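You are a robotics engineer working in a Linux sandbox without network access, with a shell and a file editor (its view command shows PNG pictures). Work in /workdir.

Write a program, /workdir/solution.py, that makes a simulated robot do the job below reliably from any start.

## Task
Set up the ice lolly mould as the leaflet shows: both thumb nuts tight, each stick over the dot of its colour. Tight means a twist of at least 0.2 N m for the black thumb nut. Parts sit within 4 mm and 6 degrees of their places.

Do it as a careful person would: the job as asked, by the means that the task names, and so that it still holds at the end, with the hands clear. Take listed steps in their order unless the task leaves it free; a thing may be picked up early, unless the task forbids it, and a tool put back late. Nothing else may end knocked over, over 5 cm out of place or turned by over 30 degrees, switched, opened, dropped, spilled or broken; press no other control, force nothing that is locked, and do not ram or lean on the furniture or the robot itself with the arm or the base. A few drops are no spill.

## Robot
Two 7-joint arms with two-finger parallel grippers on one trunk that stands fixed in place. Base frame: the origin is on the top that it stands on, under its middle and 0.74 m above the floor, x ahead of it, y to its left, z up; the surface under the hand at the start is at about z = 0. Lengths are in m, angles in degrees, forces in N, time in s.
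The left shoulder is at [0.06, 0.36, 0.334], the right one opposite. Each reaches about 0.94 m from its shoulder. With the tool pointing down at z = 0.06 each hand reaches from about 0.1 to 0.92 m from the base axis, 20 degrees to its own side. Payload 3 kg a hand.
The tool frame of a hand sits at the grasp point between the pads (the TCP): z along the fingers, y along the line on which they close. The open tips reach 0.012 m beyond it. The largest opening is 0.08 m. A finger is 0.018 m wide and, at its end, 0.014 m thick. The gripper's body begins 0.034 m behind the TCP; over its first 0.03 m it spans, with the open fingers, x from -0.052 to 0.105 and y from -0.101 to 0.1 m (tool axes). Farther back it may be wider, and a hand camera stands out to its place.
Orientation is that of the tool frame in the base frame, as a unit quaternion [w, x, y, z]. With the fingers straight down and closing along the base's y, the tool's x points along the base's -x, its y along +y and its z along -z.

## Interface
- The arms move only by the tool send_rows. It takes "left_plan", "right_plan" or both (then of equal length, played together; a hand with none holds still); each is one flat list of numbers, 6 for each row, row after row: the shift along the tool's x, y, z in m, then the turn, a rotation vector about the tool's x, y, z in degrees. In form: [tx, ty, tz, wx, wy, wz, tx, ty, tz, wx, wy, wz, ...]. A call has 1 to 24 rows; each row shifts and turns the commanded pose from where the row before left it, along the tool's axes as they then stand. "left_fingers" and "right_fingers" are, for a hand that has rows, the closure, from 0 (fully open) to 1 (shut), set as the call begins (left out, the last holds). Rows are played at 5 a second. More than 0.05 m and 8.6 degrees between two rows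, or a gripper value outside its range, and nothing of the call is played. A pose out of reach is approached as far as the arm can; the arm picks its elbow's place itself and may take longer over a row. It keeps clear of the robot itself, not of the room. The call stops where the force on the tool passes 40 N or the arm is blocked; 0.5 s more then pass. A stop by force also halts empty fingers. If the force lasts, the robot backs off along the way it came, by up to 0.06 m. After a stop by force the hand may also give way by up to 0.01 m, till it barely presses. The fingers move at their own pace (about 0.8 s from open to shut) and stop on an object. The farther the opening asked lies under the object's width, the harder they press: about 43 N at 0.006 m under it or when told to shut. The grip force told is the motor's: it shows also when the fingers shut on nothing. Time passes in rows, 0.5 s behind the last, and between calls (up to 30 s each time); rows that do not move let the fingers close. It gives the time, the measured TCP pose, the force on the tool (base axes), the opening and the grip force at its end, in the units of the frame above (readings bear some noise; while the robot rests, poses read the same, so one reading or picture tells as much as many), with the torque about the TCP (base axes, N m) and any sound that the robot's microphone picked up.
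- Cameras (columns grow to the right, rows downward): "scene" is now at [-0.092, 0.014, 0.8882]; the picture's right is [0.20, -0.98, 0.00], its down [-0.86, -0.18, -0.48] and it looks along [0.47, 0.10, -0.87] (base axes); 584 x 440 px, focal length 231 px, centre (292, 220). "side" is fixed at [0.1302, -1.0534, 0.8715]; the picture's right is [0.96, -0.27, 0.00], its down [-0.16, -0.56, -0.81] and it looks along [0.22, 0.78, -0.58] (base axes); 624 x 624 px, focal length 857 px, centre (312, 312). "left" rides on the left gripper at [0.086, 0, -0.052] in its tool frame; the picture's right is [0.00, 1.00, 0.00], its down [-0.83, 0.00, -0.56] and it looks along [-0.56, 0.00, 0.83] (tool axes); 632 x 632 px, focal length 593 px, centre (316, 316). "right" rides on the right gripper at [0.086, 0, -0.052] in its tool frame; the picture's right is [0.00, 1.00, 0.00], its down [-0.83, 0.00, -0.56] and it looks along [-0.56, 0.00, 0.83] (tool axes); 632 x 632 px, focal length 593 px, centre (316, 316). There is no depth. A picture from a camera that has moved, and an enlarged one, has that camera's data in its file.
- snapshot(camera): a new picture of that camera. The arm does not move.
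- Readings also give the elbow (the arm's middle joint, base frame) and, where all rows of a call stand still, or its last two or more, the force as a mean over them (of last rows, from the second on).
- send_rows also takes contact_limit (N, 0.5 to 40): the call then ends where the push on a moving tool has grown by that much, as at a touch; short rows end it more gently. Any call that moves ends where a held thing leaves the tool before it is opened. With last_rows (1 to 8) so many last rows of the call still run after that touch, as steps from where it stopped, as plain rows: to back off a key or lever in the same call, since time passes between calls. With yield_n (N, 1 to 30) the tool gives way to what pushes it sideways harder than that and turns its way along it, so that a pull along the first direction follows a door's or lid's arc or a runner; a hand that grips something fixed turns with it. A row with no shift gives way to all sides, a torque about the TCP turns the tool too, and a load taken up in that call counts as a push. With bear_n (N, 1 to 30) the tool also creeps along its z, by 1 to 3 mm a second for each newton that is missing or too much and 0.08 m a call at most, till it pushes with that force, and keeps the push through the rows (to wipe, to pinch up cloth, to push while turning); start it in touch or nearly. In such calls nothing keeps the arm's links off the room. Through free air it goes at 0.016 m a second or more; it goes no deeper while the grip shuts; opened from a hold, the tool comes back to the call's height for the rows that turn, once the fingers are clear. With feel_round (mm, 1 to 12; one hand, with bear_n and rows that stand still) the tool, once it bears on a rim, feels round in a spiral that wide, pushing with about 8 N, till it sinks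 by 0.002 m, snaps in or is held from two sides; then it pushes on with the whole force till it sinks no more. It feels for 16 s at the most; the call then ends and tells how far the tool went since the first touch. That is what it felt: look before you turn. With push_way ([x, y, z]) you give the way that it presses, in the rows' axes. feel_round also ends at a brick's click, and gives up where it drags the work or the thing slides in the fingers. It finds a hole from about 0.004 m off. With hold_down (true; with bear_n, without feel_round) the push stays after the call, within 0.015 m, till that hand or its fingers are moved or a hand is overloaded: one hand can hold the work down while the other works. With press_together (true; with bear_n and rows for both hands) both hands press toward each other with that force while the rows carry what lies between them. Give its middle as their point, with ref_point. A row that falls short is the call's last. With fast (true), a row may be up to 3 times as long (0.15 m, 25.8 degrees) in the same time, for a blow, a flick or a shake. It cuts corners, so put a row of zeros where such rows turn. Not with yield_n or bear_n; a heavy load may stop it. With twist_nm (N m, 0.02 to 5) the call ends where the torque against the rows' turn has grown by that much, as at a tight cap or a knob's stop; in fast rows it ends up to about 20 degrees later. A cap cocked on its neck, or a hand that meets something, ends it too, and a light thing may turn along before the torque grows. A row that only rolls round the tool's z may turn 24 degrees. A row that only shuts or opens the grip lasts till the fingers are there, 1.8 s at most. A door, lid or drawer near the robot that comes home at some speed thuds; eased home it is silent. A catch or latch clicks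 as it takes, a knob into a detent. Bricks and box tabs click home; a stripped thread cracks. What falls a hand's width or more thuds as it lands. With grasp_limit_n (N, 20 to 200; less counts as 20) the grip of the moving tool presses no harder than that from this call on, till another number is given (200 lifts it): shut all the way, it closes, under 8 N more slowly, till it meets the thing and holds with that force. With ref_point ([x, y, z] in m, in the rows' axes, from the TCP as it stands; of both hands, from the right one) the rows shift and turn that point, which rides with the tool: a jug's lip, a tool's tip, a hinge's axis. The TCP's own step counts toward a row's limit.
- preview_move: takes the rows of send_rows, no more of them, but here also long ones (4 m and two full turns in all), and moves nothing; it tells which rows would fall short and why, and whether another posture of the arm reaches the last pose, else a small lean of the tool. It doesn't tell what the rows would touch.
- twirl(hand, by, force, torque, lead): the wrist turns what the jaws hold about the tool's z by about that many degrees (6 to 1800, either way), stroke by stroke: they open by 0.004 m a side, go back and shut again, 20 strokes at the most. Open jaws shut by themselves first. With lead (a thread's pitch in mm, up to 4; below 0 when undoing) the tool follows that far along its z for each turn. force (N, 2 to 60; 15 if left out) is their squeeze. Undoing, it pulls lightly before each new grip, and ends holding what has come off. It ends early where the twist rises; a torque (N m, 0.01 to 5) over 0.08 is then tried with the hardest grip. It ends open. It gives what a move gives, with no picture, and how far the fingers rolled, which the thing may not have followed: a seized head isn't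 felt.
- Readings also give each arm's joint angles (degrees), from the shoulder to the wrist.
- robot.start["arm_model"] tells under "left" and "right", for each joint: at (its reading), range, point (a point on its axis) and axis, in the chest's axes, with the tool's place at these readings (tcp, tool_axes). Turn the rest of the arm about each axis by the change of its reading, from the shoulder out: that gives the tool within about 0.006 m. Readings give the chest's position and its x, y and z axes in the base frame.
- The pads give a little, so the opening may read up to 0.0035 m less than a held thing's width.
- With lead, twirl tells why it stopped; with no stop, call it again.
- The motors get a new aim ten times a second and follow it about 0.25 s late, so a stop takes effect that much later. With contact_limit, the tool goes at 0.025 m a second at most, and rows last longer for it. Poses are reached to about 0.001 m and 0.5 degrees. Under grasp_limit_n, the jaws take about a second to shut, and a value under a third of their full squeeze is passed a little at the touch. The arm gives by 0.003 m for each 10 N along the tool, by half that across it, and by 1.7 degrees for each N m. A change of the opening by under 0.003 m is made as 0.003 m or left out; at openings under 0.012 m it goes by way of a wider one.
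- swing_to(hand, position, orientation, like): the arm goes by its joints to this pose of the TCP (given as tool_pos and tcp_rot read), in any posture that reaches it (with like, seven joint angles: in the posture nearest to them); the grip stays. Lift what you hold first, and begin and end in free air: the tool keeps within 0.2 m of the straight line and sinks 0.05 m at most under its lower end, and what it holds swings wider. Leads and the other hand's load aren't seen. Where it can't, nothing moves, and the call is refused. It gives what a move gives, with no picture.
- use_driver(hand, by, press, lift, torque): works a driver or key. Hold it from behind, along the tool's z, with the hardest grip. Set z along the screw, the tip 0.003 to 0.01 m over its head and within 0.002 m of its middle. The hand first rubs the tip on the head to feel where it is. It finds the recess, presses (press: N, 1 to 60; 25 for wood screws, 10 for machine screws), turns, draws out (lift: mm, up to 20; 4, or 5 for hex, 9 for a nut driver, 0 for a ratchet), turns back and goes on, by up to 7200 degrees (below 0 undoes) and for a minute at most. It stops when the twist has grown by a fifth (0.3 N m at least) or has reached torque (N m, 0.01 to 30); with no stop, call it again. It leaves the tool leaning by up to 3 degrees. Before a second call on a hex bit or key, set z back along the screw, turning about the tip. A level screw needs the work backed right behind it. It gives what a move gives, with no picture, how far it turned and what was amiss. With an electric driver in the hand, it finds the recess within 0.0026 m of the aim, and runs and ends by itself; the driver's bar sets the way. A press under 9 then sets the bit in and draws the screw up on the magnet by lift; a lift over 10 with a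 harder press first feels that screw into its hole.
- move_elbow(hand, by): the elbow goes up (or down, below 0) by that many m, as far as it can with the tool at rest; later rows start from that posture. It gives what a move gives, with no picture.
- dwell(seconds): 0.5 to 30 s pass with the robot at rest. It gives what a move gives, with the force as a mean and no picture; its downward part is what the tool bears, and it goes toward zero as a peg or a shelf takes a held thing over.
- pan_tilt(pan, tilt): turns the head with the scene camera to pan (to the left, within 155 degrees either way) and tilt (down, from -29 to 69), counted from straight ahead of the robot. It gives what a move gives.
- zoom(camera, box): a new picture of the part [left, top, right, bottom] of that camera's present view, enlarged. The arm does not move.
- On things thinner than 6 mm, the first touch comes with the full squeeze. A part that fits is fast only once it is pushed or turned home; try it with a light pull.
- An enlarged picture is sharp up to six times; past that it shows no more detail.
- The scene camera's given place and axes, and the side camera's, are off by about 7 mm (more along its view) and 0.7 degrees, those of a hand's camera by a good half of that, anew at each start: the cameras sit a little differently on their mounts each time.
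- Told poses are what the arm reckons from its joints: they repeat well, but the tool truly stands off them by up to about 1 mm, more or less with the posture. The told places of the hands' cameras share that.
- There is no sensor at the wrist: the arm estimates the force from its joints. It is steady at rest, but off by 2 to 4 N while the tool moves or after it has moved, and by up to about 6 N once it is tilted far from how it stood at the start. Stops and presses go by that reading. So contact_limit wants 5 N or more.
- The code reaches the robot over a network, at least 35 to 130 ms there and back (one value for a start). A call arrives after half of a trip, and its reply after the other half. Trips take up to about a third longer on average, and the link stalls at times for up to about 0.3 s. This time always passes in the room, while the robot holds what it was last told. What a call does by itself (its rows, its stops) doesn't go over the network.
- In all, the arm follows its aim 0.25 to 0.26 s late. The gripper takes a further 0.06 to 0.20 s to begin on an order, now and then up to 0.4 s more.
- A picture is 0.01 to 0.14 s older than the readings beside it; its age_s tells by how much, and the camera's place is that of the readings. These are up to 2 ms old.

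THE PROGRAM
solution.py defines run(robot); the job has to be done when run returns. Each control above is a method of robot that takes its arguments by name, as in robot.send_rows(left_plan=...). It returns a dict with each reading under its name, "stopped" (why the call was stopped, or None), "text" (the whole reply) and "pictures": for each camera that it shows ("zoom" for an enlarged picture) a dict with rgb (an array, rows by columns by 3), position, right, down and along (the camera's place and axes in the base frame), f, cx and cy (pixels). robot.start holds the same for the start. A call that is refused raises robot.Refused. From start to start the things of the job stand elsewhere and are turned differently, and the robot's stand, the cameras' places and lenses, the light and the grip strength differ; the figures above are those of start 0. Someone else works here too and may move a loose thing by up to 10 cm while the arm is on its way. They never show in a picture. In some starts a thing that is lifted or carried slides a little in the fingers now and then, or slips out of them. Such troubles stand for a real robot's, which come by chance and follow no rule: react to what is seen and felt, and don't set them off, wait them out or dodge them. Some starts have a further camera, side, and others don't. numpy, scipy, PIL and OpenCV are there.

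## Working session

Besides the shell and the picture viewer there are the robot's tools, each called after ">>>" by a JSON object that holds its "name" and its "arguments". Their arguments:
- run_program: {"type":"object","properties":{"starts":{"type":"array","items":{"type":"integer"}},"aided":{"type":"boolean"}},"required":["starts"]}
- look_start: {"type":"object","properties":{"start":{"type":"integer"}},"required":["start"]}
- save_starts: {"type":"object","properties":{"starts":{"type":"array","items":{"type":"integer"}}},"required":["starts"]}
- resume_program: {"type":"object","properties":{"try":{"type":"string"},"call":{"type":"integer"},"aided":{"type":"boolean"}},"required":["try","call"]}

Start 0 reads:
time: 0.0
left_tool_pos: [0.5527, 0.2513, 0.3077]
left_tcp_rot: [0.0, 0.0, 1.0, 0.0]
left_force: [0.0, 0.0, 0.0]
left_ft_torque: [0.0, 0.0, 0.0]
left_finger_gap: 0.08
left_finger_force: 0.1
left_joint angles: [7.8, -5.8, 4.6, 129.1, 0.6, 56.7, 12.1]
left_elbow: [0.109, 0.3469, 0.657]
right_tool_pos: [0.5867, -0.2962, 0.3473]
right_tcp_rot: [-0.001, -0.001, 1.0, -0.001]
right_force: [0.0, 0.0, 0.0]
right_ft_torque: [0.0, 0.0, 0.0]
right_finger_gap: 0.08
right_finger_force: 0.1
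right_joint angles: [4.2, -3.5, 2.7, 120.4, 0.1, 63.2, 6.7]
right_elbow: [0.1229, -0.3521, 0.6539]
chest position: [-0.0, -0.0002, 0.3339]
chest axes: [[1.0, 0.0, 0.0], [0.0, 1.0, 0.0], [0.0, 0.0, 1.0]]
head pan, tilt: [11.6, 61.0]
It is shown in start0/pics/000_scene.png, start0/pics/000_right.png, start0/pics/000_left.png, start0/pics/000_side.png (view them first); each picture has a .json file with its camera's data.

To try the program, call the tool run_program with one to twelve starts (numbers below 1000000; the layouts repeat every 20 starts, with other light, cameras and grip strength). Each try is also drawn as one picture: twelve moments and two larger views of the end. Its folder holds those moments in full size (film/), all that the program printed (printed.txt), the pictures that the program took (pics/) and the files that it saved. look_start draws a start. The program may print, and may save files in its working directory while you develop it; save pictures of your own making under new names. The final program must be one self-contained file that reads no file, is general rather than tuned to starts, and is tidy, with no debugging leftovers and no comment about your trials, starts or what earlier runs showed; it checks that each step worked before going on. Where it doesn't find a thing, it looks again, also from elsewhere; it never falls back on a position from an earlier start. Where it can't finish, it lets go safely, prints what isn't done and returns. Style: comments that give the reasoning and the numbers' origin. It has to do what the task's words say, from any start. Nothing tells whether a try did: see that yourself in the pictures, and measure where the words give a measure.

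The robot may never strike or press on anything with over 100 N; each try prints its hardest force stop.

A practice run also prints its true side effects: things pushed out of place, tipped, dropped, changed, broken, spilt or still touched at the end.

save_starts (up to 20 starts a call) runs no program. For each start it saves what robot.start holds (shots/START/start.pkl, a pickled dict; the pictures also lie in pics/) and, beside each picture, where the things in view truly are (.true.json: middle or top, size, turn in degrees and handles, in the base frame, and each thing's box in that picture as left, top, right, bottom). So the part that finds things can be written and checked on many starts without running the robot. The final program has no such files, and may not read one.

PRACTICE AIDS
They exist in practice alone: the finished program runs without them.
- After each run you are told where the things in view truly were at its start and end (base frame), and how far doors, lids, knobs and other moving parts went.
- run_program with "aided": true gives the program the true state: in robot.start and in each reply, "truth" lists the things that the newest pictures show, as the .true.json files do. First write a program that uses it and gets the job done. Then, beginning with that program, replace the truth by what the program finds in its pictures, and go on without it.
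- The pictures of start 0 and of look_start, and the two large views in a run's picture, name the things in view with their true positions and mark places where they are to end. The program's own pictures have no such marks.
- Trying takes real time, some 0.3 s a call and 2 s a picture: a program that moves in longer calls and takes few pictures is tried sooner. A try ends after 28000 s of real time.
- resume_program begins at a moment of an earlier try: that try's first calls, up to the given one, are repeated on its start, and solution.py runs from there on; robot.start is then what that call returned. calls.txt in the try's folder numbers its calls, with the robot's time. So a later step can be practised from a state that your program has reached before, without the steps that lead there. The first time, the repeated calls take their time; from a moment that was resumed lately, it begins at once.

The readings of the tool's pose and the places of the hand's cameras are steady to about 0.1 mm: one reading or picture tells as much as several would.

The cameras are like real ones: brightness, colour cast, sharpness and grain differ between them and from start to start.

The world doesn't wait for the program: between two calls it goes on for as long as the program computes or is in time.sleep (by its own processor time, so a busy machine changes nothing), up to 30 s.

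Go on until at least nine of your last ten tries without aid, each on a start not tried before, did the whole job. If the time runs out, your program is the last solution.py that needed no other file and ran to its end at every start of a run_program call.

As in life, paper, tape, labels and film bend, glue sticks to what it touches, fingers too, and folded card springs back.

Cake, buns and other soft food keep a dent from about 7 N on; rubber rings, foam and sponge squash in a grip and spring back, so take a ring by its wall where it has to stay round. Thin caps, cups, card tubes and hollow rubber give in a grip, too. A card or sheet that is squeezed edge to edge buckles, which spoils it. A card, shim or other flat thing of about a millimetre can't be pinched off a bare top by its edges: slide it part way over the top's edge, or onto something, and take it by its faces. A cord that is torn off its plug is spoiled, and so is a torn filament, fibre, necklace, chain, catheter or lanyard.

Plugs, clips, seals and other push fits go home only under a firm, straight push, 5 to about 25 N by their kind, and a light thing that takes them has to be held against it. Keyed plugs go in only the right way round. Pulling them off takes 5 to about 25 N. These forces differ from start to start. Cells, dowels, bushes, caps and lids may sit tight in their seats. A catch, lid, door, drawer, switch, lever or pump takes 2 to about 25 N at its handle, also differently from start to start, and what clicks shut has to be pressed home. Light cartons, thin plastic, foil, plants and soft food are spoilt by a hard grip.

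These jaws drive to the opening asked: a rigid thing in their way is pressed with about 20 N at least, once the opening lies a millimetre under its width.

```bash
cd /workdir; ls -laR . | head -50; cat start0/pics/*.json; nproc; free -g; python3 -V
```

```text
.:
total 16
drwxr-xr-x  4 agent agent 4096 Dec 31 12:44 .
drwxr-xr-x 22 root  root  4096 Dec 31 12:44 ..
drwxr-xr-x  2 agent agent 4096 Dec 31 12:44 pics
drwxr-xr-x  3 agent agent 4096 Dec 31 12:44 start0

./pics:
total 8
drwxr-xr-x 2 agent agent 4096 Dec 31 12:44 .
drwxr-xr-x 4 agent agent 4096 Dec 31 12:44 ..

./start0:
total 12
drwxr-xr-x 3 agent agent 4096 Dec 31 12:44 .
drwxr-xr-x 4 agent agent 4096 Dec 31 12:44 ..
drwxr-xr-x 2 agent agent 4096 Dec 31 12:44 pics

./start0/pics:
total 1832
drwxr-xr-x 2 agent agent   4096 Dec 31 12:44 .
drwxr-xr-x 3 agent agent   4096 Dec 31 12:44 ..
-rw-r--r-- 1 agent agent    196 Jan  1  1970 000_left.json
-rw-r--r-- 1 agent agent 452580 Jan  1  1970 000_left.png
-rw-r--r-- 1 agent agent    194 Jan  1  1970 000_right.json
-rw-r--r-- 1 agent agent 492396 Jan  1  1970 000_right.png
-rw-r--r-- 1 agent agent    197 Jan  1  1970 000_scene.json
-rw-r--r-- 1 agent agent 359477 Jan  1  1970 000_scene.png
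-rw-r--r-- 1 agent agent    196 Jan  1  1970 000_side.json
-rw-r--r-- 1 agent agent 539387 Jan  1  1970 000_side.png
{"position": [0.4665, 0.2524, 0.3602], "right": [-0.0005, 1.0, -0.0005], "down": [0.8267, 0.0007, 0.5626], "along": [0.5626, -0.0001, -0.8267], "f": 593.3, "cx": 316.0, "cy": 316.0, "age_s": 0.03}{"position": [0.4997, -0.2964, 0.3994], "right": [-0.0014, 1.0, -0.001], "down": [0.8277, 0.0017, 0.5613], "along": [0.5613, -0.0, -0.8277], "f": 593.3, "cx": 316.0, "cy": 316.0, "age_s": 0.033}{"position": [-0.092, 0.014, 0.8882], "right": [0.2018, -0.9794, 0.0], "down": [-0.8569, -0.1766, -0.4843], "along": [0.4743, 0.0977, -0.8749], "f": 231.2, "cx": 292.0, "cy": 220.0, "age_s": 0.031}{"position": [0.1302, -1.0534, 0.8715], "right": [0.9632, -0.2688, 0.0], "down": [-0.156, -0.559, -0.8144], "along": [0.2189, 0.7844, -0.5803], "f": 857.2, "cx": 312.0, "cy": 312.0, "age_s": 0.04}2
               total        used        free      shared  buff/cache   available
Mem:               3           0           3           0           0           3
Swap:              0           0           0
Python 3.13.15
```

View /workdir/start0/pics/000_scene.png

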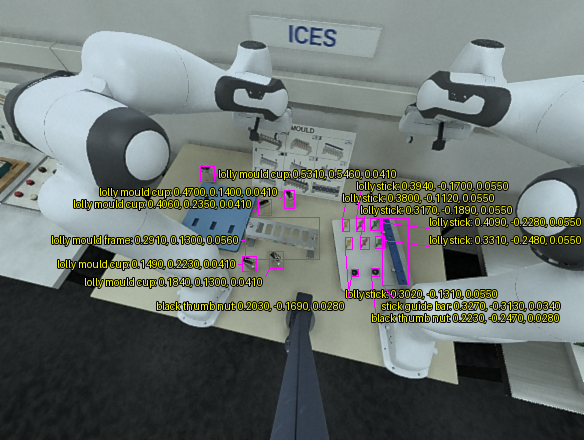

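View /workdir/start0/pics/000_right.png

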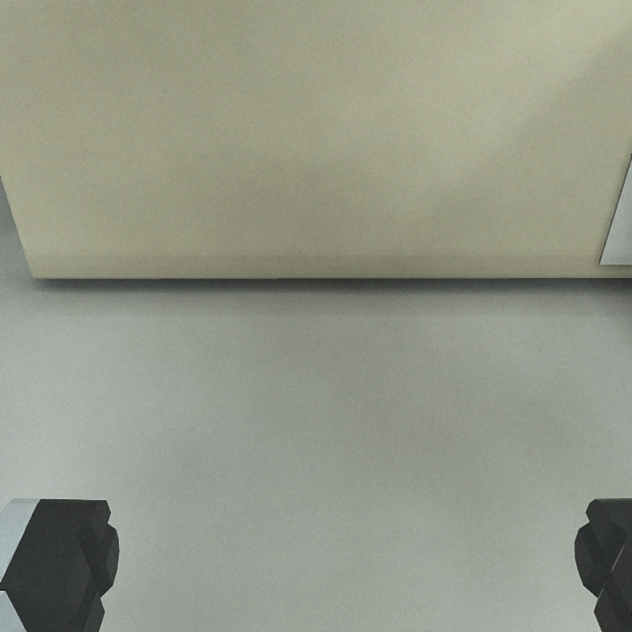

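View /workdir/start0/pics/000_left.png

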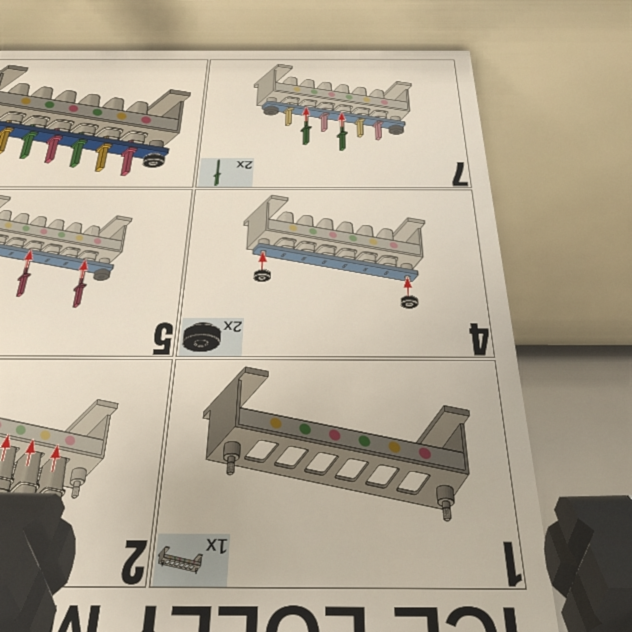

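View /workdir/start0/pics/000_side.png

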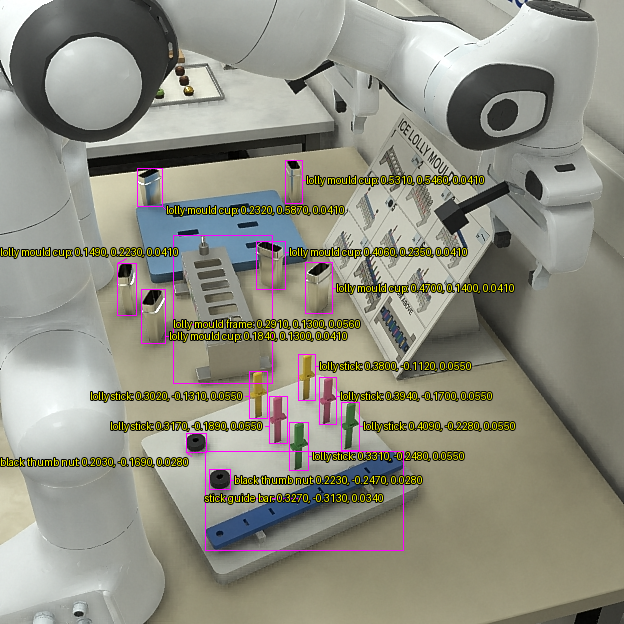

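>>> {"name": "save_starts", "arguments": {"starts": [0,1,2,3,4,5,6,7,8,9,10,11,12,13,14,15,16,17,18,19]}}

```text
shots/0: start.pkl, pics/000_scene.true.json, pics/000_right.true.json, pics/000_left.true.json, pics/000_side.true.json
shots/1: start.pkl, pics/000_scene.true.json, pics/000_right.true.json, pics/000_left.true.json, pics/000_side.true.json
shots/2: start.pkl, pics/000_scene.true.json, pics/000_right.true.json, pics/000_left.true.json, pics/000_side.true.json
shots/3: start.pkl, pics/000_scene.true.json, pics/000_right.true.json, pics/000_left.true.json, pics/000_side.true.json
shots/4: start.pkl, pics/000_scene.true.json, pics/000_right.true.json, pics/000_left.true.json, pics/000_side.true.json
shots/5: start.pkl, pics/000_scene.true.json, pics/000_right.true.json, pics/000_left.true.json, pics/000_side.true.json
shots/6: start.pkl, pics/000_scene.true.json, pics/000_right.true.json, pics/000_left.true.json, pics/000_side.true.json
shots/7: start.pkl, pics/000_scene.true.json, pics/000_right.true.json, pics/000_left.true.json, pics/000_side.true.json
shots/8: start.pkl, pics/000_scene.true.json, pics/000_right.true.json, pics/000_left.true.json, pics/000_side.true.json
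shots/9: start.pkl, pics/000_scene.true.json, pics/000_right.true.json, pics/000_left.true.json, pics/000_side.true.json
shots/10: start.pkl, pics/000_scene.true.json, pics/000_right.true.json, pics/000_left.true.json, pics/000_side.true.json
shots/11: start.pkl, pics/000_scene.true.json, pics/000_right.true.json, pics/000_left.true.json, pics/000_side.true.json
shots/12: start.pkl, pics/000_scene.true.json, pics/000_right.true.json, pics/000_left.true.json, pics/000_side.true.json
shots/13: start.pkl, pics/000_scene.true.json, pics/000_right.true.json, pics/000_left.true.json, pics/000_side.true.json
shots/14: start.pkl, pics/000_scene.true.json, pics/000_right.true.json, pics/000_left.true.json, pics/000_side.true.json
shots/15: start.pkl, pics/000_scene.true.json, pics/000_right.true.json, pics/000_left.true.json, pics/000_side.true.json
shots/16: start.pkl, pics/000_scene.true.json, pics/000_right.true.json, pics/000_left.true.json, pics/000_side.true.json
shots/17: start.pkl, pics/000_scene.true.json, pics/000_right.true.json, pics/000_left.true.json, pics/000_side.true.json
shots/18: start.pkl, pics/000_scene.true.json, pics/000_right.true.json, pics/000_left.true.json, pics/000_side.true.json
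shots/19: start.pkl, pics/000_scene.true.json, pics/000_right.true.json, pics/000_left.true.json, pics/000_side.true.json
```

```bash
cd /workdir; ls -R . | head -60
```

```text
.:
pics
shots
start0

./pics:

./shots:
0
1
10
11
12
13
14
15
16
17
18
19
2
3
4
5
6
7
8
9

./shots/0:
pics
start.pkl

./shots/0/pics:
000_left.json
000_left.png
000_left.true.json
000_right.json
000_right.png
000_right.true.json
000_scene.json
000_scene.png
000_scene.true.json
000_side.json
000_side.png
000_side.true.json

./shots/1:
pics
start.pkl

./shots/1/pics:
000_left.json
000_left.png
000_left.true.json
000_right.json
000_right.png
000_right.true.json
000_scene.json
000_scene.png
```

```bash
cd /workdir; cat shots/0/pics/000_side.true.json; echo; cat shots/0/pics/000_left.true.json; echo; python3 -c "
import pickle
d=pickle.load(open('shots/0/start.pkl','rb'))
for k,v in d.items():
    if k=='pictures':
        for c,p in v.items(): print(c,{a:(b if a!='rgb' else (b.shape,b.dtype)) for a,b in p.items()})
    else: print(k,repr(v))
"; python3 -c "import cv2,scipy,numpy,PIL;print(cv2.__version__,scipy.__version__,numpy.__version__,PIL.__version__)"; pip list 2>/dev/null
```

```text
{"time_s": 0.0, "things": [{"name": "lolly mould frame", "centre": [0.291, 0.13, 0.056], "size": [0.28, 0.12, 0.111], "yaw": -90.0, "tilt": 0, "foot_top_z": [0.0, 0.111], "box": [173, 235, 272, 383]}, {"name": "lolly mould cup", "centre": [0.406, 0.235, 0.041], "size": [0.029, 0.051, 0.082], "yaw": -138.0, "tilt": 0, "foot_top_z": [0.0, 0.082], "box": [256, 241, 285, 289]}, {"name": "lolly stick", "centre": [0.317, -0.189, 0.055], "size": [0.011, 0.024, 0.102], "yaw": -76.0, "tilt": 3, "foot_top_z": [0.004, 0.106], "box": [269, 396, 287, 443]}, {"name": "lolly mould cup", "centre": [0.184, 0.13, 0.041], "size":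 [0.029, 0.051, 0.082], "yaw": -27.0, "tilt": 0, "foot_top_z": [0.0, 0.082], "box": [141, 289, 165, 343]}, {"name": "lolly stick", "centre": [0.38, -0.112, 0.055], "size": [0.011, 0.024, 0.102], "yaw": -76.0, "tilt": 3, "foot_top_z": [0.004, 0.106], "box": [298, 354, 315, 400]}, {"name": "lolly mould cup", "centre": [0.47, 0.14, 0.041], "size": [0.029, 0.051, 0.082], "yaw": -50.0, "tilt": 0, "foot_top_z": [0.0, 0.082], "box": [305, 262, 332, 313]}, {"name": "lolly stick", "centre": [0.331, -0.248, 0.055], "size": [0.011, 0.024, 0.102], "yaw": -76.0, "tilt": 3, "foot_top_z": [0.004, 0.106], "box": [289, 422, 308, 470]}, {"name": "lolly mould cup", "centre": [0.232, 0.587, 0.041], "size": [0.029, 0.051, 0.082], "yaw": -52.0, "tilt": 0, "foot_top_z": [0.0, 0.082], "box": [137, 168, 162, 206]}, {"name": "lolly stick", "centre": [0.394, -0.17, 0.055], "size": [0.011, 0.024, 0.102], "yaw": -76.0, "tilt": 3, "foot_top_z": [0.004, 0.106], "box": [319, 377, 336, 424]}, {"name": "lolly mould cup", "centre": [0.149, 0.223, 0.041], "size": [0.029, 0.051, 0.082], "yaw": 168.0, "tilt": 0, "foot_top_z": [0.0, 0.082], "box": [117, 263, 136, 315]}, {"name": "lolly stick", "centre": [0.409, -0.228, 0.055], "size": [0.011, 0.024, 0.102], "yaw": -76.0, "tilt": 3, "foot_top_z": [0.004, 0.106], "box": [341, 402, 359, 450]}, {"name": "lolly mould cup", "centre": [0.531, 0.546, 0.041], "size": [0.029, 0.051, 0.082], "yaw": 179.0, "tilt": 0, "foot_top_z": [0.0, 0.082], "box": [285, 160, 302, 203]}, {"name": "lolly stick", "centre": [0.302, -0.131, 0.055], "size": [0.011, 0.024, 0.102], "yaw": -76.0, "tilt": 3, "foot_top_z": [0.004, 0.106], "box": [249, 371, 267, 418]}, {"name": "stick guide bar", "centre": [0.327, -0.313, 0.034], "size": [0.28, 0.03, 0.008], "yaw": 14.0, "tilt": 0, "foot_top_z":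 [0.03, 0.038], "box": [205, 451, 403, 550]}, {"name": "black thumb nut", "centre": [0.203, -0.169, 0.028], "size": [0.027, 0.027, 0.015], "yaw": -76.0, "tilt": 0, "foot_top_z": [0.02, 0.035], "box": [186, 433, 206, 452]}, {"name": "black thumb nut", "centre": [0.223, -0.247, 0.028], "size": [0.027, 0.027, 0.015], "yaw": -76.0, "tilt": 0, "foot_top_z": [0.02, 0.035], "box": [209, 469, 230, 489]}]}
{"time_s": 0.0, "things": [{"name": "lolly mould frame", "centre": [0.291, 0.13, 0.056], "size": [0.28, 0.12, 0.111], "yaw": -90.0, "tilt": 0, "foot_top_z": [0.0, 0.111]}, {"name": "lolly mould cup", "centre": [0.406, 0.235, 0.041], "size": [0.029, 0.051, 0.082], "yaw": -138.0, "tilt": 0, "foot_top_z": [0.0, 0.082]}, {"name": "lolly stick", "centre": [0.317, -0.189, 0.055], "size": [0.011, 0.024, 0.102], "yaw": -76.0, "tilt": 3, "foot_top_z": [0.004, 0.106]}, {"name": "lolly mould cup", "centre": [0.184, 0.13, 0.041], "size": [0.029, 0.051, 0.082], "yaw": -27.0, "tilt": 0, "foot_top_z": [0.0, 0.082]}, {"name": "lolly stick", "centre": [0.38, -0.112, 0.055], "size": [0.011, 0.024, 0.102], "yaw": -76.0, "tilt": 3, "foot_top_z": [0.004, 0.106]}, {"name": "lolly mould cup", "centre": [0.47, 0.14, 0.041], "size": [0.029, 0.051, 0.082], "yaw": -50.0, "tilt": 0, "foot_top_z": [0.0, 0.082]}, {"name": "lolly stick", "centre": [0.331, -0.248, 0.055], "size": [0.011, 0.024, 0.102], "yaw": -76.0, "tilt": 3, "foot_top_z": [0.004, 0.106]}, {"name": "lolly mould cup", "centre": [0.232, 0.587, 0.041], "size": [0.029, 0.051, 0.082], "yaw": -52.0, "tilt": 0, "foot_top_z": [0.0, 0.082]}, {"name": "lolly stick", "centre": [0.394, -0.17, 0.055], "size": [0.011, 0.024, 0.102], "yaw": -76.0, "tilt": 3, "foot_top_z": [0.004, 0.106]}, {"name": "lolly mould cup", "centre": [0.149, 0.223, 0.041], "size":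 [0.029, 0.051, 0.082], "yaw": 168.0, "tilt": 0, "foot_top_z": [0.0, 0.082]}, {"name": "lolly stick", "centre": [0.409, -0.228, 0.055], "size": [0.011, 0.024, 0.102], "yaw": -76.0, "tilt": 3, "foot_top_z": [0.004, 0.106]}, {"name": "lolly mould cup", "centre": [0.531, 0.546, 0.041], "size": [0.029, 0.051, 0.082], "yaw": 179.0, "tilt": 0, "foot_top_z": [0.0, 0.082]}, {"name": "lolly stick", "centre": [0.302, -0.131, 0.055], "size": [0.011, 0.024, 0.102], "yaw": -76.0, "tilt": 3, "foot_top_z": [0.004, 0.106]}, {"name": "stick guide bar", "centre": [0.327, -0.313, 0.034], "size": [0.28, 0.03, 0.008], "yaw": 14.0, "tilt": 0, "foot_top_z": [0.03, 0.038]}, {"name": "black thumb nut", "centre": [0.203, -0.169, 0.028], "size": [0.027, 0.027, 0.015], "yaw": -76.0, "tilt": 0, "foot_top_z": [0.02, 0.035]}, {"name": "black thumb nut", "centre": [0.223, -0.247, 0.028], "size": [0.027, 0.027, 0.015], "yaw": -76.0, "tilt": 0, "foot_top_z": [0.02, 0.035]}]}
stopped None
text 'time: 0.0\nleft_tool_pos: [0.5527, 0.2513, 0.3077]\nleft_tcp_rot: [0.0, 0.0, 1.0, 0.0]\nleft_force: [0.0, 0.0, 0.0]\nleft_ft_torque: [0.0, 0.0, 0.0]\nleft_finger_gap: 0.08\nleft_finger_force: 0.1\nleft_joint angles: [7.8, -5.8, 4.6, 129.1, 0.6, 56.7, 12.1]\nleft_elbow: [0.109, 0.3469, 0.657]\nright_tool_pos: [0.5867, -0.2962, 0.3473]\nright_tcp_rot: [-0.001, -0.001, 1.0, -0.001]\nright_force: [0.0, 0.0, 0.0]\nright_ft_torque: [0.0, 0.0, 0.0]\nright_finger_gap: 0.08\nright_finger_force: 0.1\nright_joint angles: [4.2, -3.5, 2.7, 120.4, 0.1, 63.2, 6.7]\nright_elbow: [0.1229, -0.3521, 0.6539]\nchest position: [-0.0, -0.0002, 0.3339]\nchest axes: [[1.0, 0.0, 0.0], [0.0, 1.0, 0.0], [0.0, 0.0, 1.0]]\nhead pan, tilt: [11.6, 61.0]'
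time 0.0
left_tool_pos [0.5527, 0.2513, 0.3077]
left_tcp_rot [0.0, 0.0, 1.0, 0.0]
left_force [0.0, 0.0, 0.0]
left_ft_torque [0.0, 0.0, 0.0]
left_finger_gap 0.08
left_finger_force 0.1
left_joint angles [7.8, -5.8, 4.6, 129.1, 0.6, 56.7, 12.1]
left_elbow [0.109, 0.3469, 0.657]
right_tool_pos [0.5867, -0.2962, 0.3473]
right_tcp_rot [-0.001, -0.001, 1.0, -0.001]
right_force [0.0, 0.0, 0.0]
right_ft_torque [0.0, 0.0, 0.0]
right_finger_gap 0.08
right_finger_force 0.1
right_joint angles [4.2, -3.5, 2.7, 120.4, 0.1, 63.2, 6.7]
right_elbow [0.1229, -0.3521, 0.6539]
chest position [-0.0, -0.0002, 0.3339]
chest axes [[1.0, 0.0, 0.0], [0.0, 1.0, 0.0], [0.0, 0.0, 1.0]]
head pan, tilt [11.6, 61.0]
scene {'position': array([-0.092 ,  0.014 ,  0.8882]), 'right': array([ 0.2018, -0.9794,  0.    ]), 'down': array([-0.8569, -0.1766, -0.4843]), 'along': array([ 0.4743,  0.0977, -0.8749]), 'f': 231.2, 'cx': 292.0, 'cy': 220.0, 'age_s': 0.031, 'rgb': ((440, 584, 3), dtype('uint8'))}
right {'position': array([ 0.4997, -0.2964,  0.3994]), 'right': array([-0.0014,  1.    , -0.001 ]), 'down': array([0.8277, 0.0017, 0.5613]), 'along': array([ 0.5613, -0.    , -0.8277]), 'f': 593.3, 'cx': 316.0, 'cy': 316.0, 'age_s': 0.033, 'rgb': ((632, 632, 3), dtype('uint8'))}
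left {'position': array([0.4665, 0.2524, 0.3602]), 'right': array([-5.e-04,  1.e+00, -5.e-04]), 'down': array([8.267e-01, 7.000e-04, 5.626e-01]), 'along': array([ 5.626e-01, -1.000e-04, -8.267e-01]), 'f': 593.3, 'cx': 316.0, 'cy': 316.0, 'age_s': 0.03, 'rgb': ((632, 632, 3), dtype('uint8'))}
side {'position': array([ 0.1302, -1.0534,  0.8715]), 'right': array([ 0.9632, -0.2688,  0.    ]), 'down': array([-0.156 , -0.559 , -0.8144]), 'along': array([ 0.2189,  0.7844, -0.5803]), 'f': 857.2, 'cx': 312.0, 'cy': 312.0, 'age_s': 0.04, 'rgb': ((624, 624, 3), dtype('uint8'))}
arm_model {'left': {'at': [7.78, -5.8, 4.57, 129.06, 0.57, 56.72, 12.07], 'range': [[-164.0, 164.0], [-99.0, 99.0], [-164.0, 164.0], [6.0, 174.0], [-164.0, 164.0], [-33.0, 179.0], [-209.0, 119.0]], 'point': [[0.06, 0.36, 0.0], [0.06, 0.36, 0.0], [0.0284, 0.3643, 0.3144], [0.1085, 0.3467, 0.3227], [0.4666, 0.2696, 0.181], [0.4666, 0.2696, 0.181], [0.5527, 0.2512, 0.074]], 'axis': [[0.0, 0.0, -1.0], [0.1355, 0.9908, 0.0], [0.1001, -0.0137, -0.9949], [0.2136, 0.9769, 0.0081], [-0.8176, 0.1743, 0.5488], [0.2083, 0.9781, -0.0003], [0.0001, 0.0003, 1.0]], 'slides': [False, False, False, False, False, False, False], 'tcp': [0.5527, 0.2512, -0.026], 'tool_axes': [[-1.0, -0.0008, 0.0001], [-0.0008, 1.0, -0.0003], [-0.0001, -0.0003, -1.0]]}, 'right': {'at': [4.21, -3.49, 2.65, 120.35, 0.13, 63.23, 6.7], 'range': [[-164.0, 164.0], [-99.0, 99.0], [-164.0, 164.0], [6.0, 174.0], [-164.0, 164.0], [-33.0, 179.0], [-209.0, 119.0]], 'point': [[0.06, -0.36, 0.0], [0.06, -0.36, 0.0], [0.0408, -0.3614, 0.3154], [0.1225, -0.3516, 0.3205], [0.4997, -0.3065, 0.2206], [0.4997, -0.3065, 0.2206], [0.5869, -0.2962, 0.1134]], 'axis': [[0.0, 0.0, 1.0], [-0.0735, 0.9973, 0.0], [-0.0608, -0.0045, 0.9981], [-0.1194, 0.9928, -0.0028], [0.8859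, 0.1053, -0.4518], [-0.1184, 0.993, -0.0008], [-0.0015, -0.001, -1.0]], 'slides': [False, False, False, False, False, False, False], 'tcp': [0.5868, -0.2963, 0.0134], 'tool_axes': [[-1.0, -0.0018, 0.0015], [-0.0018, 1.0, -0.001], [-0.0015, -0.001, -1.0]]}}
4.12.0 1.16.1 2.3.5 12.3.0
```

```bash
cd /workdir; mkdir -p v; python3 -c "
from PIL import Image
for g in range(5):
    im=Image.new('RGB',(1248,1248))
    for i in range(4):
        im.paste(Image.open(f'shots/{g*4+i}/pics/000_side.png'),((i%2)*624,(i//2)*624))
    im.save(f'v/side{g}.png')
"
```

```text
(no output)
```

View /workdir/v/side0.png

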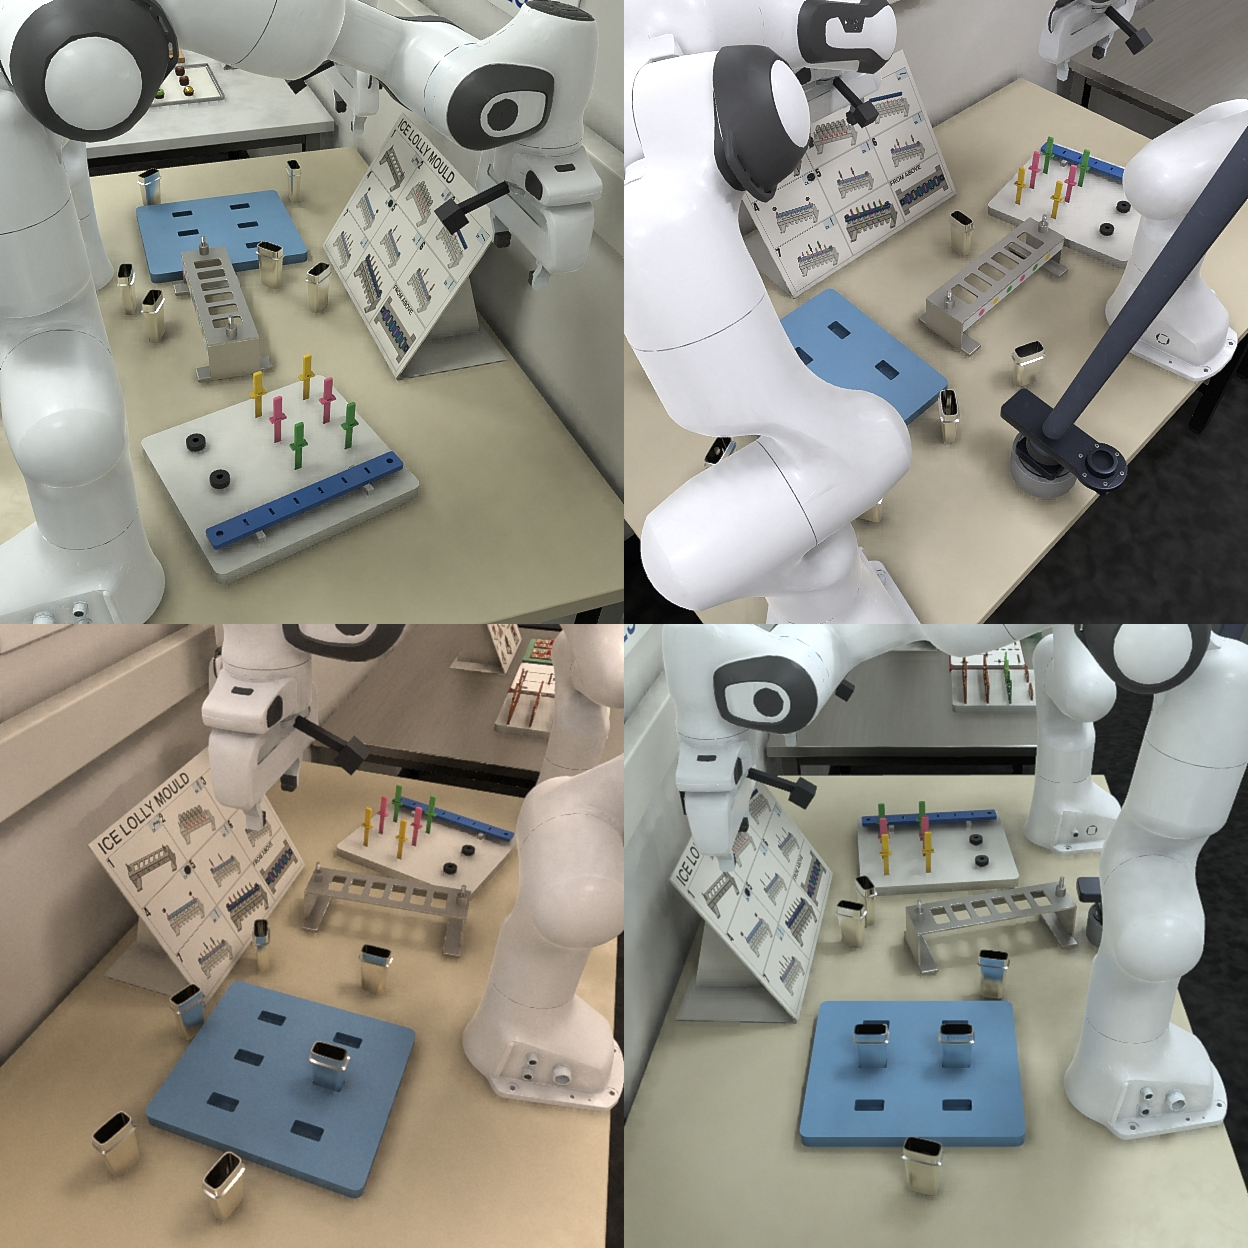

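```bash
cd /workdir; cat > lay.py <<'E'
import json,pickle,glob
for s in range(20):
    d=pickle.load(open(f'shots/{s}/start.pkl','rb'))
    T=json.load(open(f'shots/{s}/pics/000_scene.true.json'))['things']
    print('==',s,len(T),list(d['pictures']),d['left_tool_pos'],d['right_tool_pos'],d['head pan, tilt'],d['chest position'],round(d['pictures']['left']['f']),round(d['pictures']['scene']['f']),d['pictures']['scene']['position'])
    for n in ['frame','cup','bar','nut']:
        print('  ',n,[(t['centre'][0],t['centre'][1],t['centre'][2],int(t['yaw'])) for t in T if t['name'].endswith(n)])
E
python3 lay.py
```

```text
== 0 16 ['scene', 'right', 'left', 'side'] [0.5527, 0.2513, 0.3077] [0.5867, -0.2962, 0.3473] [11.6, 61.0] [-0.0, -0.0002, 0.3339] 593 231 [-0.092   0.014   0.8882]
   frame [(0.291, 0.13, 0.056, -90)]
   cup [(0.406, 0.235, 0.041, -138), (0.184, 0.13, 0.041, -27), (0.47, 0.14, 0.041, -50), (0.232, 0.587, 0.041, -52), (0.149, 0.223, 0.041, 168), (0.531, 0.546, 0.041, 179)]
   bar [(0.327, -0.313, 0.034, 14)]
   nut [(0.203, -0.169, 0.028, -76), (0.223, -0.247, 0.028, -76)]
== 1 16 ['scene', 'right', 'left', 'side'] [0.5371, -0.08, 0.2932] [0.3271, -0.4429, 0.3467] [-14.0, 65.8] [-0.0002, 0.0001, 0.3338] 593 250 [-0.0988 -0.0152  0.8827]
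   frame [(0.281, -0.211, 0.056, -88)]
   cup [(0.122, -0.101, 0.041, 158), (0.127, 0.231, 0.041, -61), (0.407, -0.252, 0.041, 86), (0.524, 0.299, 0.041, 100), (0.141, 0.056, 0.041, -129), (0.312, 0.335, 0.041, 28)]
   bar [(0.345, -0.618, 0.034, 12)]
   nut [(0.228, -0.468, 0.028, -78), (0.244, -0.547, 0.028, -78)]
== 2 16 ['scene', 'right', 'left', 'side'] [0.3906, 0.4403, 0.3851] [0.6339, 0.0134, 0.3041] [23.8, 64.3] [-0.0001, -0.0001, 0.3339] 593 303 [-0.1004  0.0264  0.8844]
   frame [(0.315, 0.151, 0.056, 5)]
   cup [(0.475, 0.329, 0.041, 24), (0.285, 0.53, 0.045, -90), (0.286, 0.317, 0.041, -90), (0.339, 0.727, 0.041, -13), (0.485, 0.726, 0.041, 163), (0.513, 0.503, 0.041, 158)]
   bar [(0.274, -0.211, 0.034, -15)]
   nut [(0.236, -0.025, 0.028, -105), (0.215, -0.102, 0.028, -105)]
== 3 16 ['scene', 'right', 'left', 'side'] [0.5676, 0.2705, 0.3562] [0.5609, -0.2108, 0.2995] [4.7, 66.6] [0.0001, -0.0001, 0.334] 593 291 [-0.0983  0.0051  0.8818]
   frame [(0.22, 0.016, 0.056, 16)]
   cup [(0.33, 0.531, 0.041, 74), (0.285, 0.33, 0.045, -90), (0.438, -0.046, 0.041, -154), (0.224, 0.158, 0.041, -101), (0.405, 0.33, 0.045, -90), (0.458, 0.023, 0.041, -110)]
   bar [(0.328, -0.361, 0.034, 6)]
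   nut [(0.226, -0.201, 0.028, -84), (0.234, -0.28, 0.028, -84)]
== 4 16 ['scene', 'right', 'left', 'side'] [0.5561, -0.0594, 0.2972] [0.4668, -0.5104, 0.3248] [-12.7, 60.0] [-0.0, -0.0001, 0.334] 593 230 [-0.091  -0.0155  0.8894]
   frame [(0.254, -0.137, 0.056, -7)]
   cup [(0.435, 0.319, 0.041, -103), (0.175, 0.055, 0.041, -91), (0.103, -0.014, 0.041, -86), (0.333, 0.35, 0.041, -166), (0.405, 0.13, 0.045, -90), (0.459, -0.13, 0.041, -97)]
   bar [(0.286, -0.511, 0.034, -21)]
   nut [(0.266, -0.322, 0.028, -111), (0.238, -0.397, 0.028, -111)]
== 5 16 ['scene', 'right', 'left', 'side'] [0.4356, 0.4313, 0.3479] [0.4842, -0.0257, 0.3289] [21.3, 65.7] [0.0001, -0.0, 0.334] 593 225 [-0.1004  0.0233  0.8812]
   frame [(0.201, 0.149, 0.056, -172)]
   cup [(0.263, 0.37, 0.041, 160), (0.307, 0.528, 0.045, -90), (0.466, 0.212, 0.041, -124), (0.154, 0.486, 0.041, 105), (0.356, 0.332, 0.041, -120), (0.321, 0.687, 0.041, -168)]
   bar [(0.295, -0.21, 0.034, 1)]
   nut [(0.207, -0.042, 0.028, -89), (0.208, -0.122, 0.028, -89)]
== 6 16 ['scene', 'right', 'left', 'side'] [0.4478, 0.5223, 0.324] [0.563, 0.1057, 0.3584] [26.6, 62.3] [0.0001, -0.0001, 0.334] 593 235 [-0.0994  0.0304  0.8867]
   frame [(0.35, 0.23, 0.056, -90)]
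   cup [(0.528, 0.547, 0.041, -78), (0.398, 0.74, 0.041, -69), (0.18, 0.453, 0.041, 145), (0.153, 0.69, 0.041, -56), (0.222, 0.2, 0.041, 46), (0.477, 0.202, 0.041, -22)]
   bar [(0.291, -0.18, 0.034, -10)]
   nut [(0.236, 0.002, 0.028, -100), (0.222, -0.077, 0.028, -100)]
== 7 16 ['scene', 'right', 'left', 'side'] [0.6526, 0.0886, 0.2852] [0.4699, -0.3819, 0.2901] [6.2, 63.6] [0.0002, 0.0, 0.334] 593 290 [-0.0943  0.0072  0.8852]
   frame [(0.297, 0.0, 0.056, -93)]
   cup [(0.15, 0.147, 0.041, -176), (0.16, 0.046, 0.041, -25), (0.472, 0.004, 0.041, -3), (0.468, 0.522, 0.041, 36), (0.509, 0.289, 0.041, -169), (0.441, -0.072, 0.041, 7)]
   bar [(0.352, -0.391, 0.034, 1)]
   nut [(0.265, -0.222, 0.028, -89), (0.266, -0.302, 0.028, -89)]
== 8 16 ['scene', 'right', 'left', 'side'] [0.3717, 0.4275, 0.3006] [0.6217, 0.0324, 0.3355] [19.7, 64.5] [0.0001, 0.0001, 0.3342] 593 260 [-0.099   0.0218  0.8841]
   frame [(0.31, 0.203, 0.056, -91)]
   cup [(0.285, 0.61, 0.045, -90), (0.353, 0.7, 0.041, -101), (0.436, 0.238, 0.041, 19), (0.439, 0.311, 0.041, 40), (0.405, 0.53, 0.045, -90), (0.405, 0.45, 0.045, -90)]
   bar [(0.304, -0.213, 0.034, -3)]
   nut [(0.228, -0.039, 0.028, -93), (0.224, -0.119, 0.028, -93)]
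== 9 16 ['scene', 'right', 'left', 'side'] [0.5428, -0.0329, 0.2969] [0.4614, -0.516, 0.3854] [-5.7, 64.1] [0.0, -0.0001, 0.3339] 593 248 [-0.0947 -0.0066  0.884 ]
   frame [(0.268, -0.126, 0.056, -179)]
   cup [(0.168, 0.021, 0.041, -75), (0.398, -0.001, 0.041, 162), (0.182, 0.206, 0.041, 3), (0.537, 0.409, 0.041, -3), (0.272, 0.02, 0.041, 89), (0.469, -0.05, 0.041, -5)]
   bar [(0.293, -0.517, 0.034, -16)]
   nut [(0.259, -0.33, 0.028, -106), (0.236, -0.407, 0.028, -106)]
== 10 16 ['scene', 'right', 'left', 'side'] [0.5452, 0.415, 0.296] [0.5336, -0.1168, 0.2952] [13.2, 65.7] [-0.0001, 0.0, 0.334] 593 224 [-0.0985  0.0145  0.8828]
   frame [(0.234, 0.119, 0.056, -132)]
   cup [(0.322, 0.605, 0.041, 92), (0.285, 0.43, 0.045, -90), (0.44, 0.271, 0.041, -22), (0.418, 0.633, 0.041, 0), (0.431, 0.152, 0.041, 67), (0.447, 0.016, 0.041, 69)]
   bar [(0.364, -0.267, 0.034, 0)]
   nut [(0.278, -0.097, 0.028, -90), (0.279, -0.177, 0.028, -90)]
== 11 16 ['scene', 'right', 'left', 'side'] [0.5295, 0.0109, 0.3121] [0.4653, -0.4393, 0.2891] [1.9, 63.8] [-0.0001, -0.0, 0.3339] 593 234 [-0.0943  0.0021  0.8849]
   frame [(0.262, -0.105, 0.056, -149)]
   cup [(0.094, 0.103, 0.041, 73), (0.146, 0.222, 0.041, -40), (0.377, 0.065, 0.041, 177), (0.548, 0.319, 0.041, 20), (0.237, 0.44, 0.041, -58), (0.382, 0.423, 0.041, 158)]
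   bar [(0.335, -0.506, 0.034, 5)]
   nut [(0.236, -0.344, 0.028, -85), (0.243, -0.423, 0.028, -85)]
== 12 16 ['scene', 'right', 'left', 'side'] [0.4268, 0.5296, 0.3724] [0.4843, 0.034, 0.3272] [30.6, 66.5] [-0.0, 0.0, 0.3341] 593 260 [-0.1066  0.0316  0.8819]
   frame [(0.347, 0.206, 0.056, -90)]
   cup [(0.181, 0.43, 0.041, 171), (0.285, 0.53, 0.045, -90), (0.225, 0.198, 0.041, -171), (0.15, 0.696, 0.041, -93), (0.35, 0.734, 0.041, -82), (0.457, 0.085, 0.041, 139)]
   bar [(0.247, -0.206, 0.034, -8)]
   nut [(0.186, -0.026, 0.028, -98), (0.175, -0.105, 0.028, -98)]
== 13 16 ['scene', 'right', 'left', 'side'] [0.629, 0.1863, 0.3055] [0.5575, -0.3753, 0.3456] [6.6, 61.0] [0.0001, 0.0, 0.3339] 593 302 [-0.091   0.008   0.8882]
   frame [(0.352, -0.016, 0.056, -169)]
   cup [(0.302, 0.404, 0.045, -89), (0.159, 0.115, 0.041, -3), (0.191, 0.284, 0.041, -105), (0.342, 0.529, 0.041, -97), (0.583, 0.4, 0.041, 111), (0.223, 0.129, 0.041, 43)]
   bar [(0.331, -0.398, 0.034, -10)]
   nut [(0.275, -0.216, 0.028, -100), (0.262, -0.295, 0.028, -100)]
== 14 16 ['scene', 'right', 'left', 'side'] [0.5565, 0.0618, 0.2907] [0.4919, -0.3811, 0.3478] [-7.3, 62.6] [-0.0, -0.0001, 0.3339] 593 229 [-0.0932 -0.0086  0.8864]
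   frame [(0.342, -0.119, 0.056, 175)]
   cup [(0.28, 0.047, 0.041, -125), (0.381, 0.389, 0.041, 27), (0.205, -0.016, 0.041, 93), (0.405, 0.31, 0.045, -90), (0.236, 0.398, 0.041, 69), (0.442, 0.036, 0.041, 127)]
   bar [(0.295, -0.483, 0.034, -21)]
   nut [(0.277, -0.293, 0.028, -111), (0.248, -0.368, 0.028, -111)]
== 15 16 ['scene', 'right', 'left', 'side'] [0.5561, -0.0652, 0.3305] [0.4111, -0.5402, 0.374] [-15.6, 63.1] [-0.0001, -0.0, 0.334] 593 252 [-0.0957 -0.0179  0.8858]
   frame [(0.325, -0.175, 0.056, -90)]
   cup [(0.33, 0.312, 0.041, -59), (0.285, 0.13, 0.045, -90), (0.445, -0.175, 0.041, 59), (0.405, 0.21, 0.045, -90), (0.13, -0.077, 0.041, 9), (0.159, -0.218, 0.041, -81)]
   bar [(0.293, -0.608, 0.034, -19)]
   nut [(0.267, -0.42, 0.028, -109)]
== 16 16 ['scene', 'right', 'left', 'side'] [0.5502, -0.0842, 0.2794] [0.4204, -0.5549, 0.3508] [-22.7, 64.0] [-0.0001, 0.0, 0.334] 593 233 [-0.0997 -0.0252  0.8847]
   frame [(0.365, -0.234, 0.056, -87)]
   cup [(0.328, 0.297, 0.041, 128), (0.108, -0.102, 0.041, -159), (0.236, -0.124, 0.041, -8), (0.355, 0.16, 0.045, -90), (0.207, -0.193, 0.041, -82), (0.173, -0.116, 0.041, -10)]
   bar [(0.244, -0.659, 0.034, -10)]
   nut [(0.191, -0.477, 0.028, -100), (0.177, -0.555, 0.028, -100)]
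== 17 16 ['scene', 'right', 'left', 'side'] [0.4324, 0.5134, 0.3427] [0.5546, 0.1002, 0.3062] [26.6, 62.6] [0.0, 0.0002, 0.334] 593 279 [-0.0997  0.0301  0.8863]
   frame [(0.31, 0.219, 0.056, 0)]
   cup [(0.171, 0.469, 0.021, -179), (0.267, 0.718, 0.041, 66), (0.3, 0.485, 0.045, -90), (0.42, 0.645, 0.045, -90), (0.42, 0.565, 0.045, -90), (0.42, 0.485, 0.045, -90)]
   bar [(0.316, -0.157, 0.034, 23)]
   nut [(0.172, -0.033, 0.028, -67), (0.202, -0.107, 0.028, -67)]
== 18 16 ['scene', 'right', 'left', 'side'] [0.5733, -0.0295, 0.3386] [0.5727, -0.3603, 0.3383] [-3.5, 63.0] [-0.0001, -0.0001, 0.3342] 593 290 [-0.0927 -0.0041  0.8847]
   frame [(0.16, -0.134, 0.056, 3)]
   cup [(0.411, -0.007, 0.041, -44), (0.204, 0.024, 0.041, 3), (0.113, 0.238, 0.041, 6), (0.426, 0.407, 0.041, -178), (0.328, -0.029, 0.041, -77), (0.43, -0.146, 0.041, 112)]
   bar [(0.337, -0.487, 0.034, 1)]
   nut [(0.249, -0.319, 0.028, -89), (0.25, -0.399, 0.028, -89)]
== 19 16 ['scene', 'right', 'left', 'side'] [0.3731, 0.4727, 0.3461] [0.5363, 0.055, 0.2835] [21.0, 62.1] [-0.0001, 0.0001, 0.3341] 593 230 [-0.0964  0.0244  0.887 ]
   frame [(0.272, 0.221, 0.056, -143)]
   cup [(0.494, 0.693, 0.041, -138), (0.235, 0.716, 0.041, 173), (0.172, 0.465, 0.041, -126), (0.412, 0.705, 0.041, 6), (0.405, 0.53, 0.045, -90), (0.472, 0.289, 0.041, 92)]
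   bar [(0.339, -0.193, 0.034, 24)]
   nut [(0.192, -0.073, 0.028, -66), (0.225, -0.146, 0.028, -66)]
```

```bash
cd /workdir; python3 -c "
from PIL import Image
for g in range(2):
    im=Image.new('RGB',(1752,1320))
    for i in range(9):
        im.paste(Image.open(f'shots/{g*9+i}/pics/000_scene.png'),((i%3)*584,(i//3)*440))
    im.save(f'v/scene{g}.png')
"
```

```text
(no output)
```

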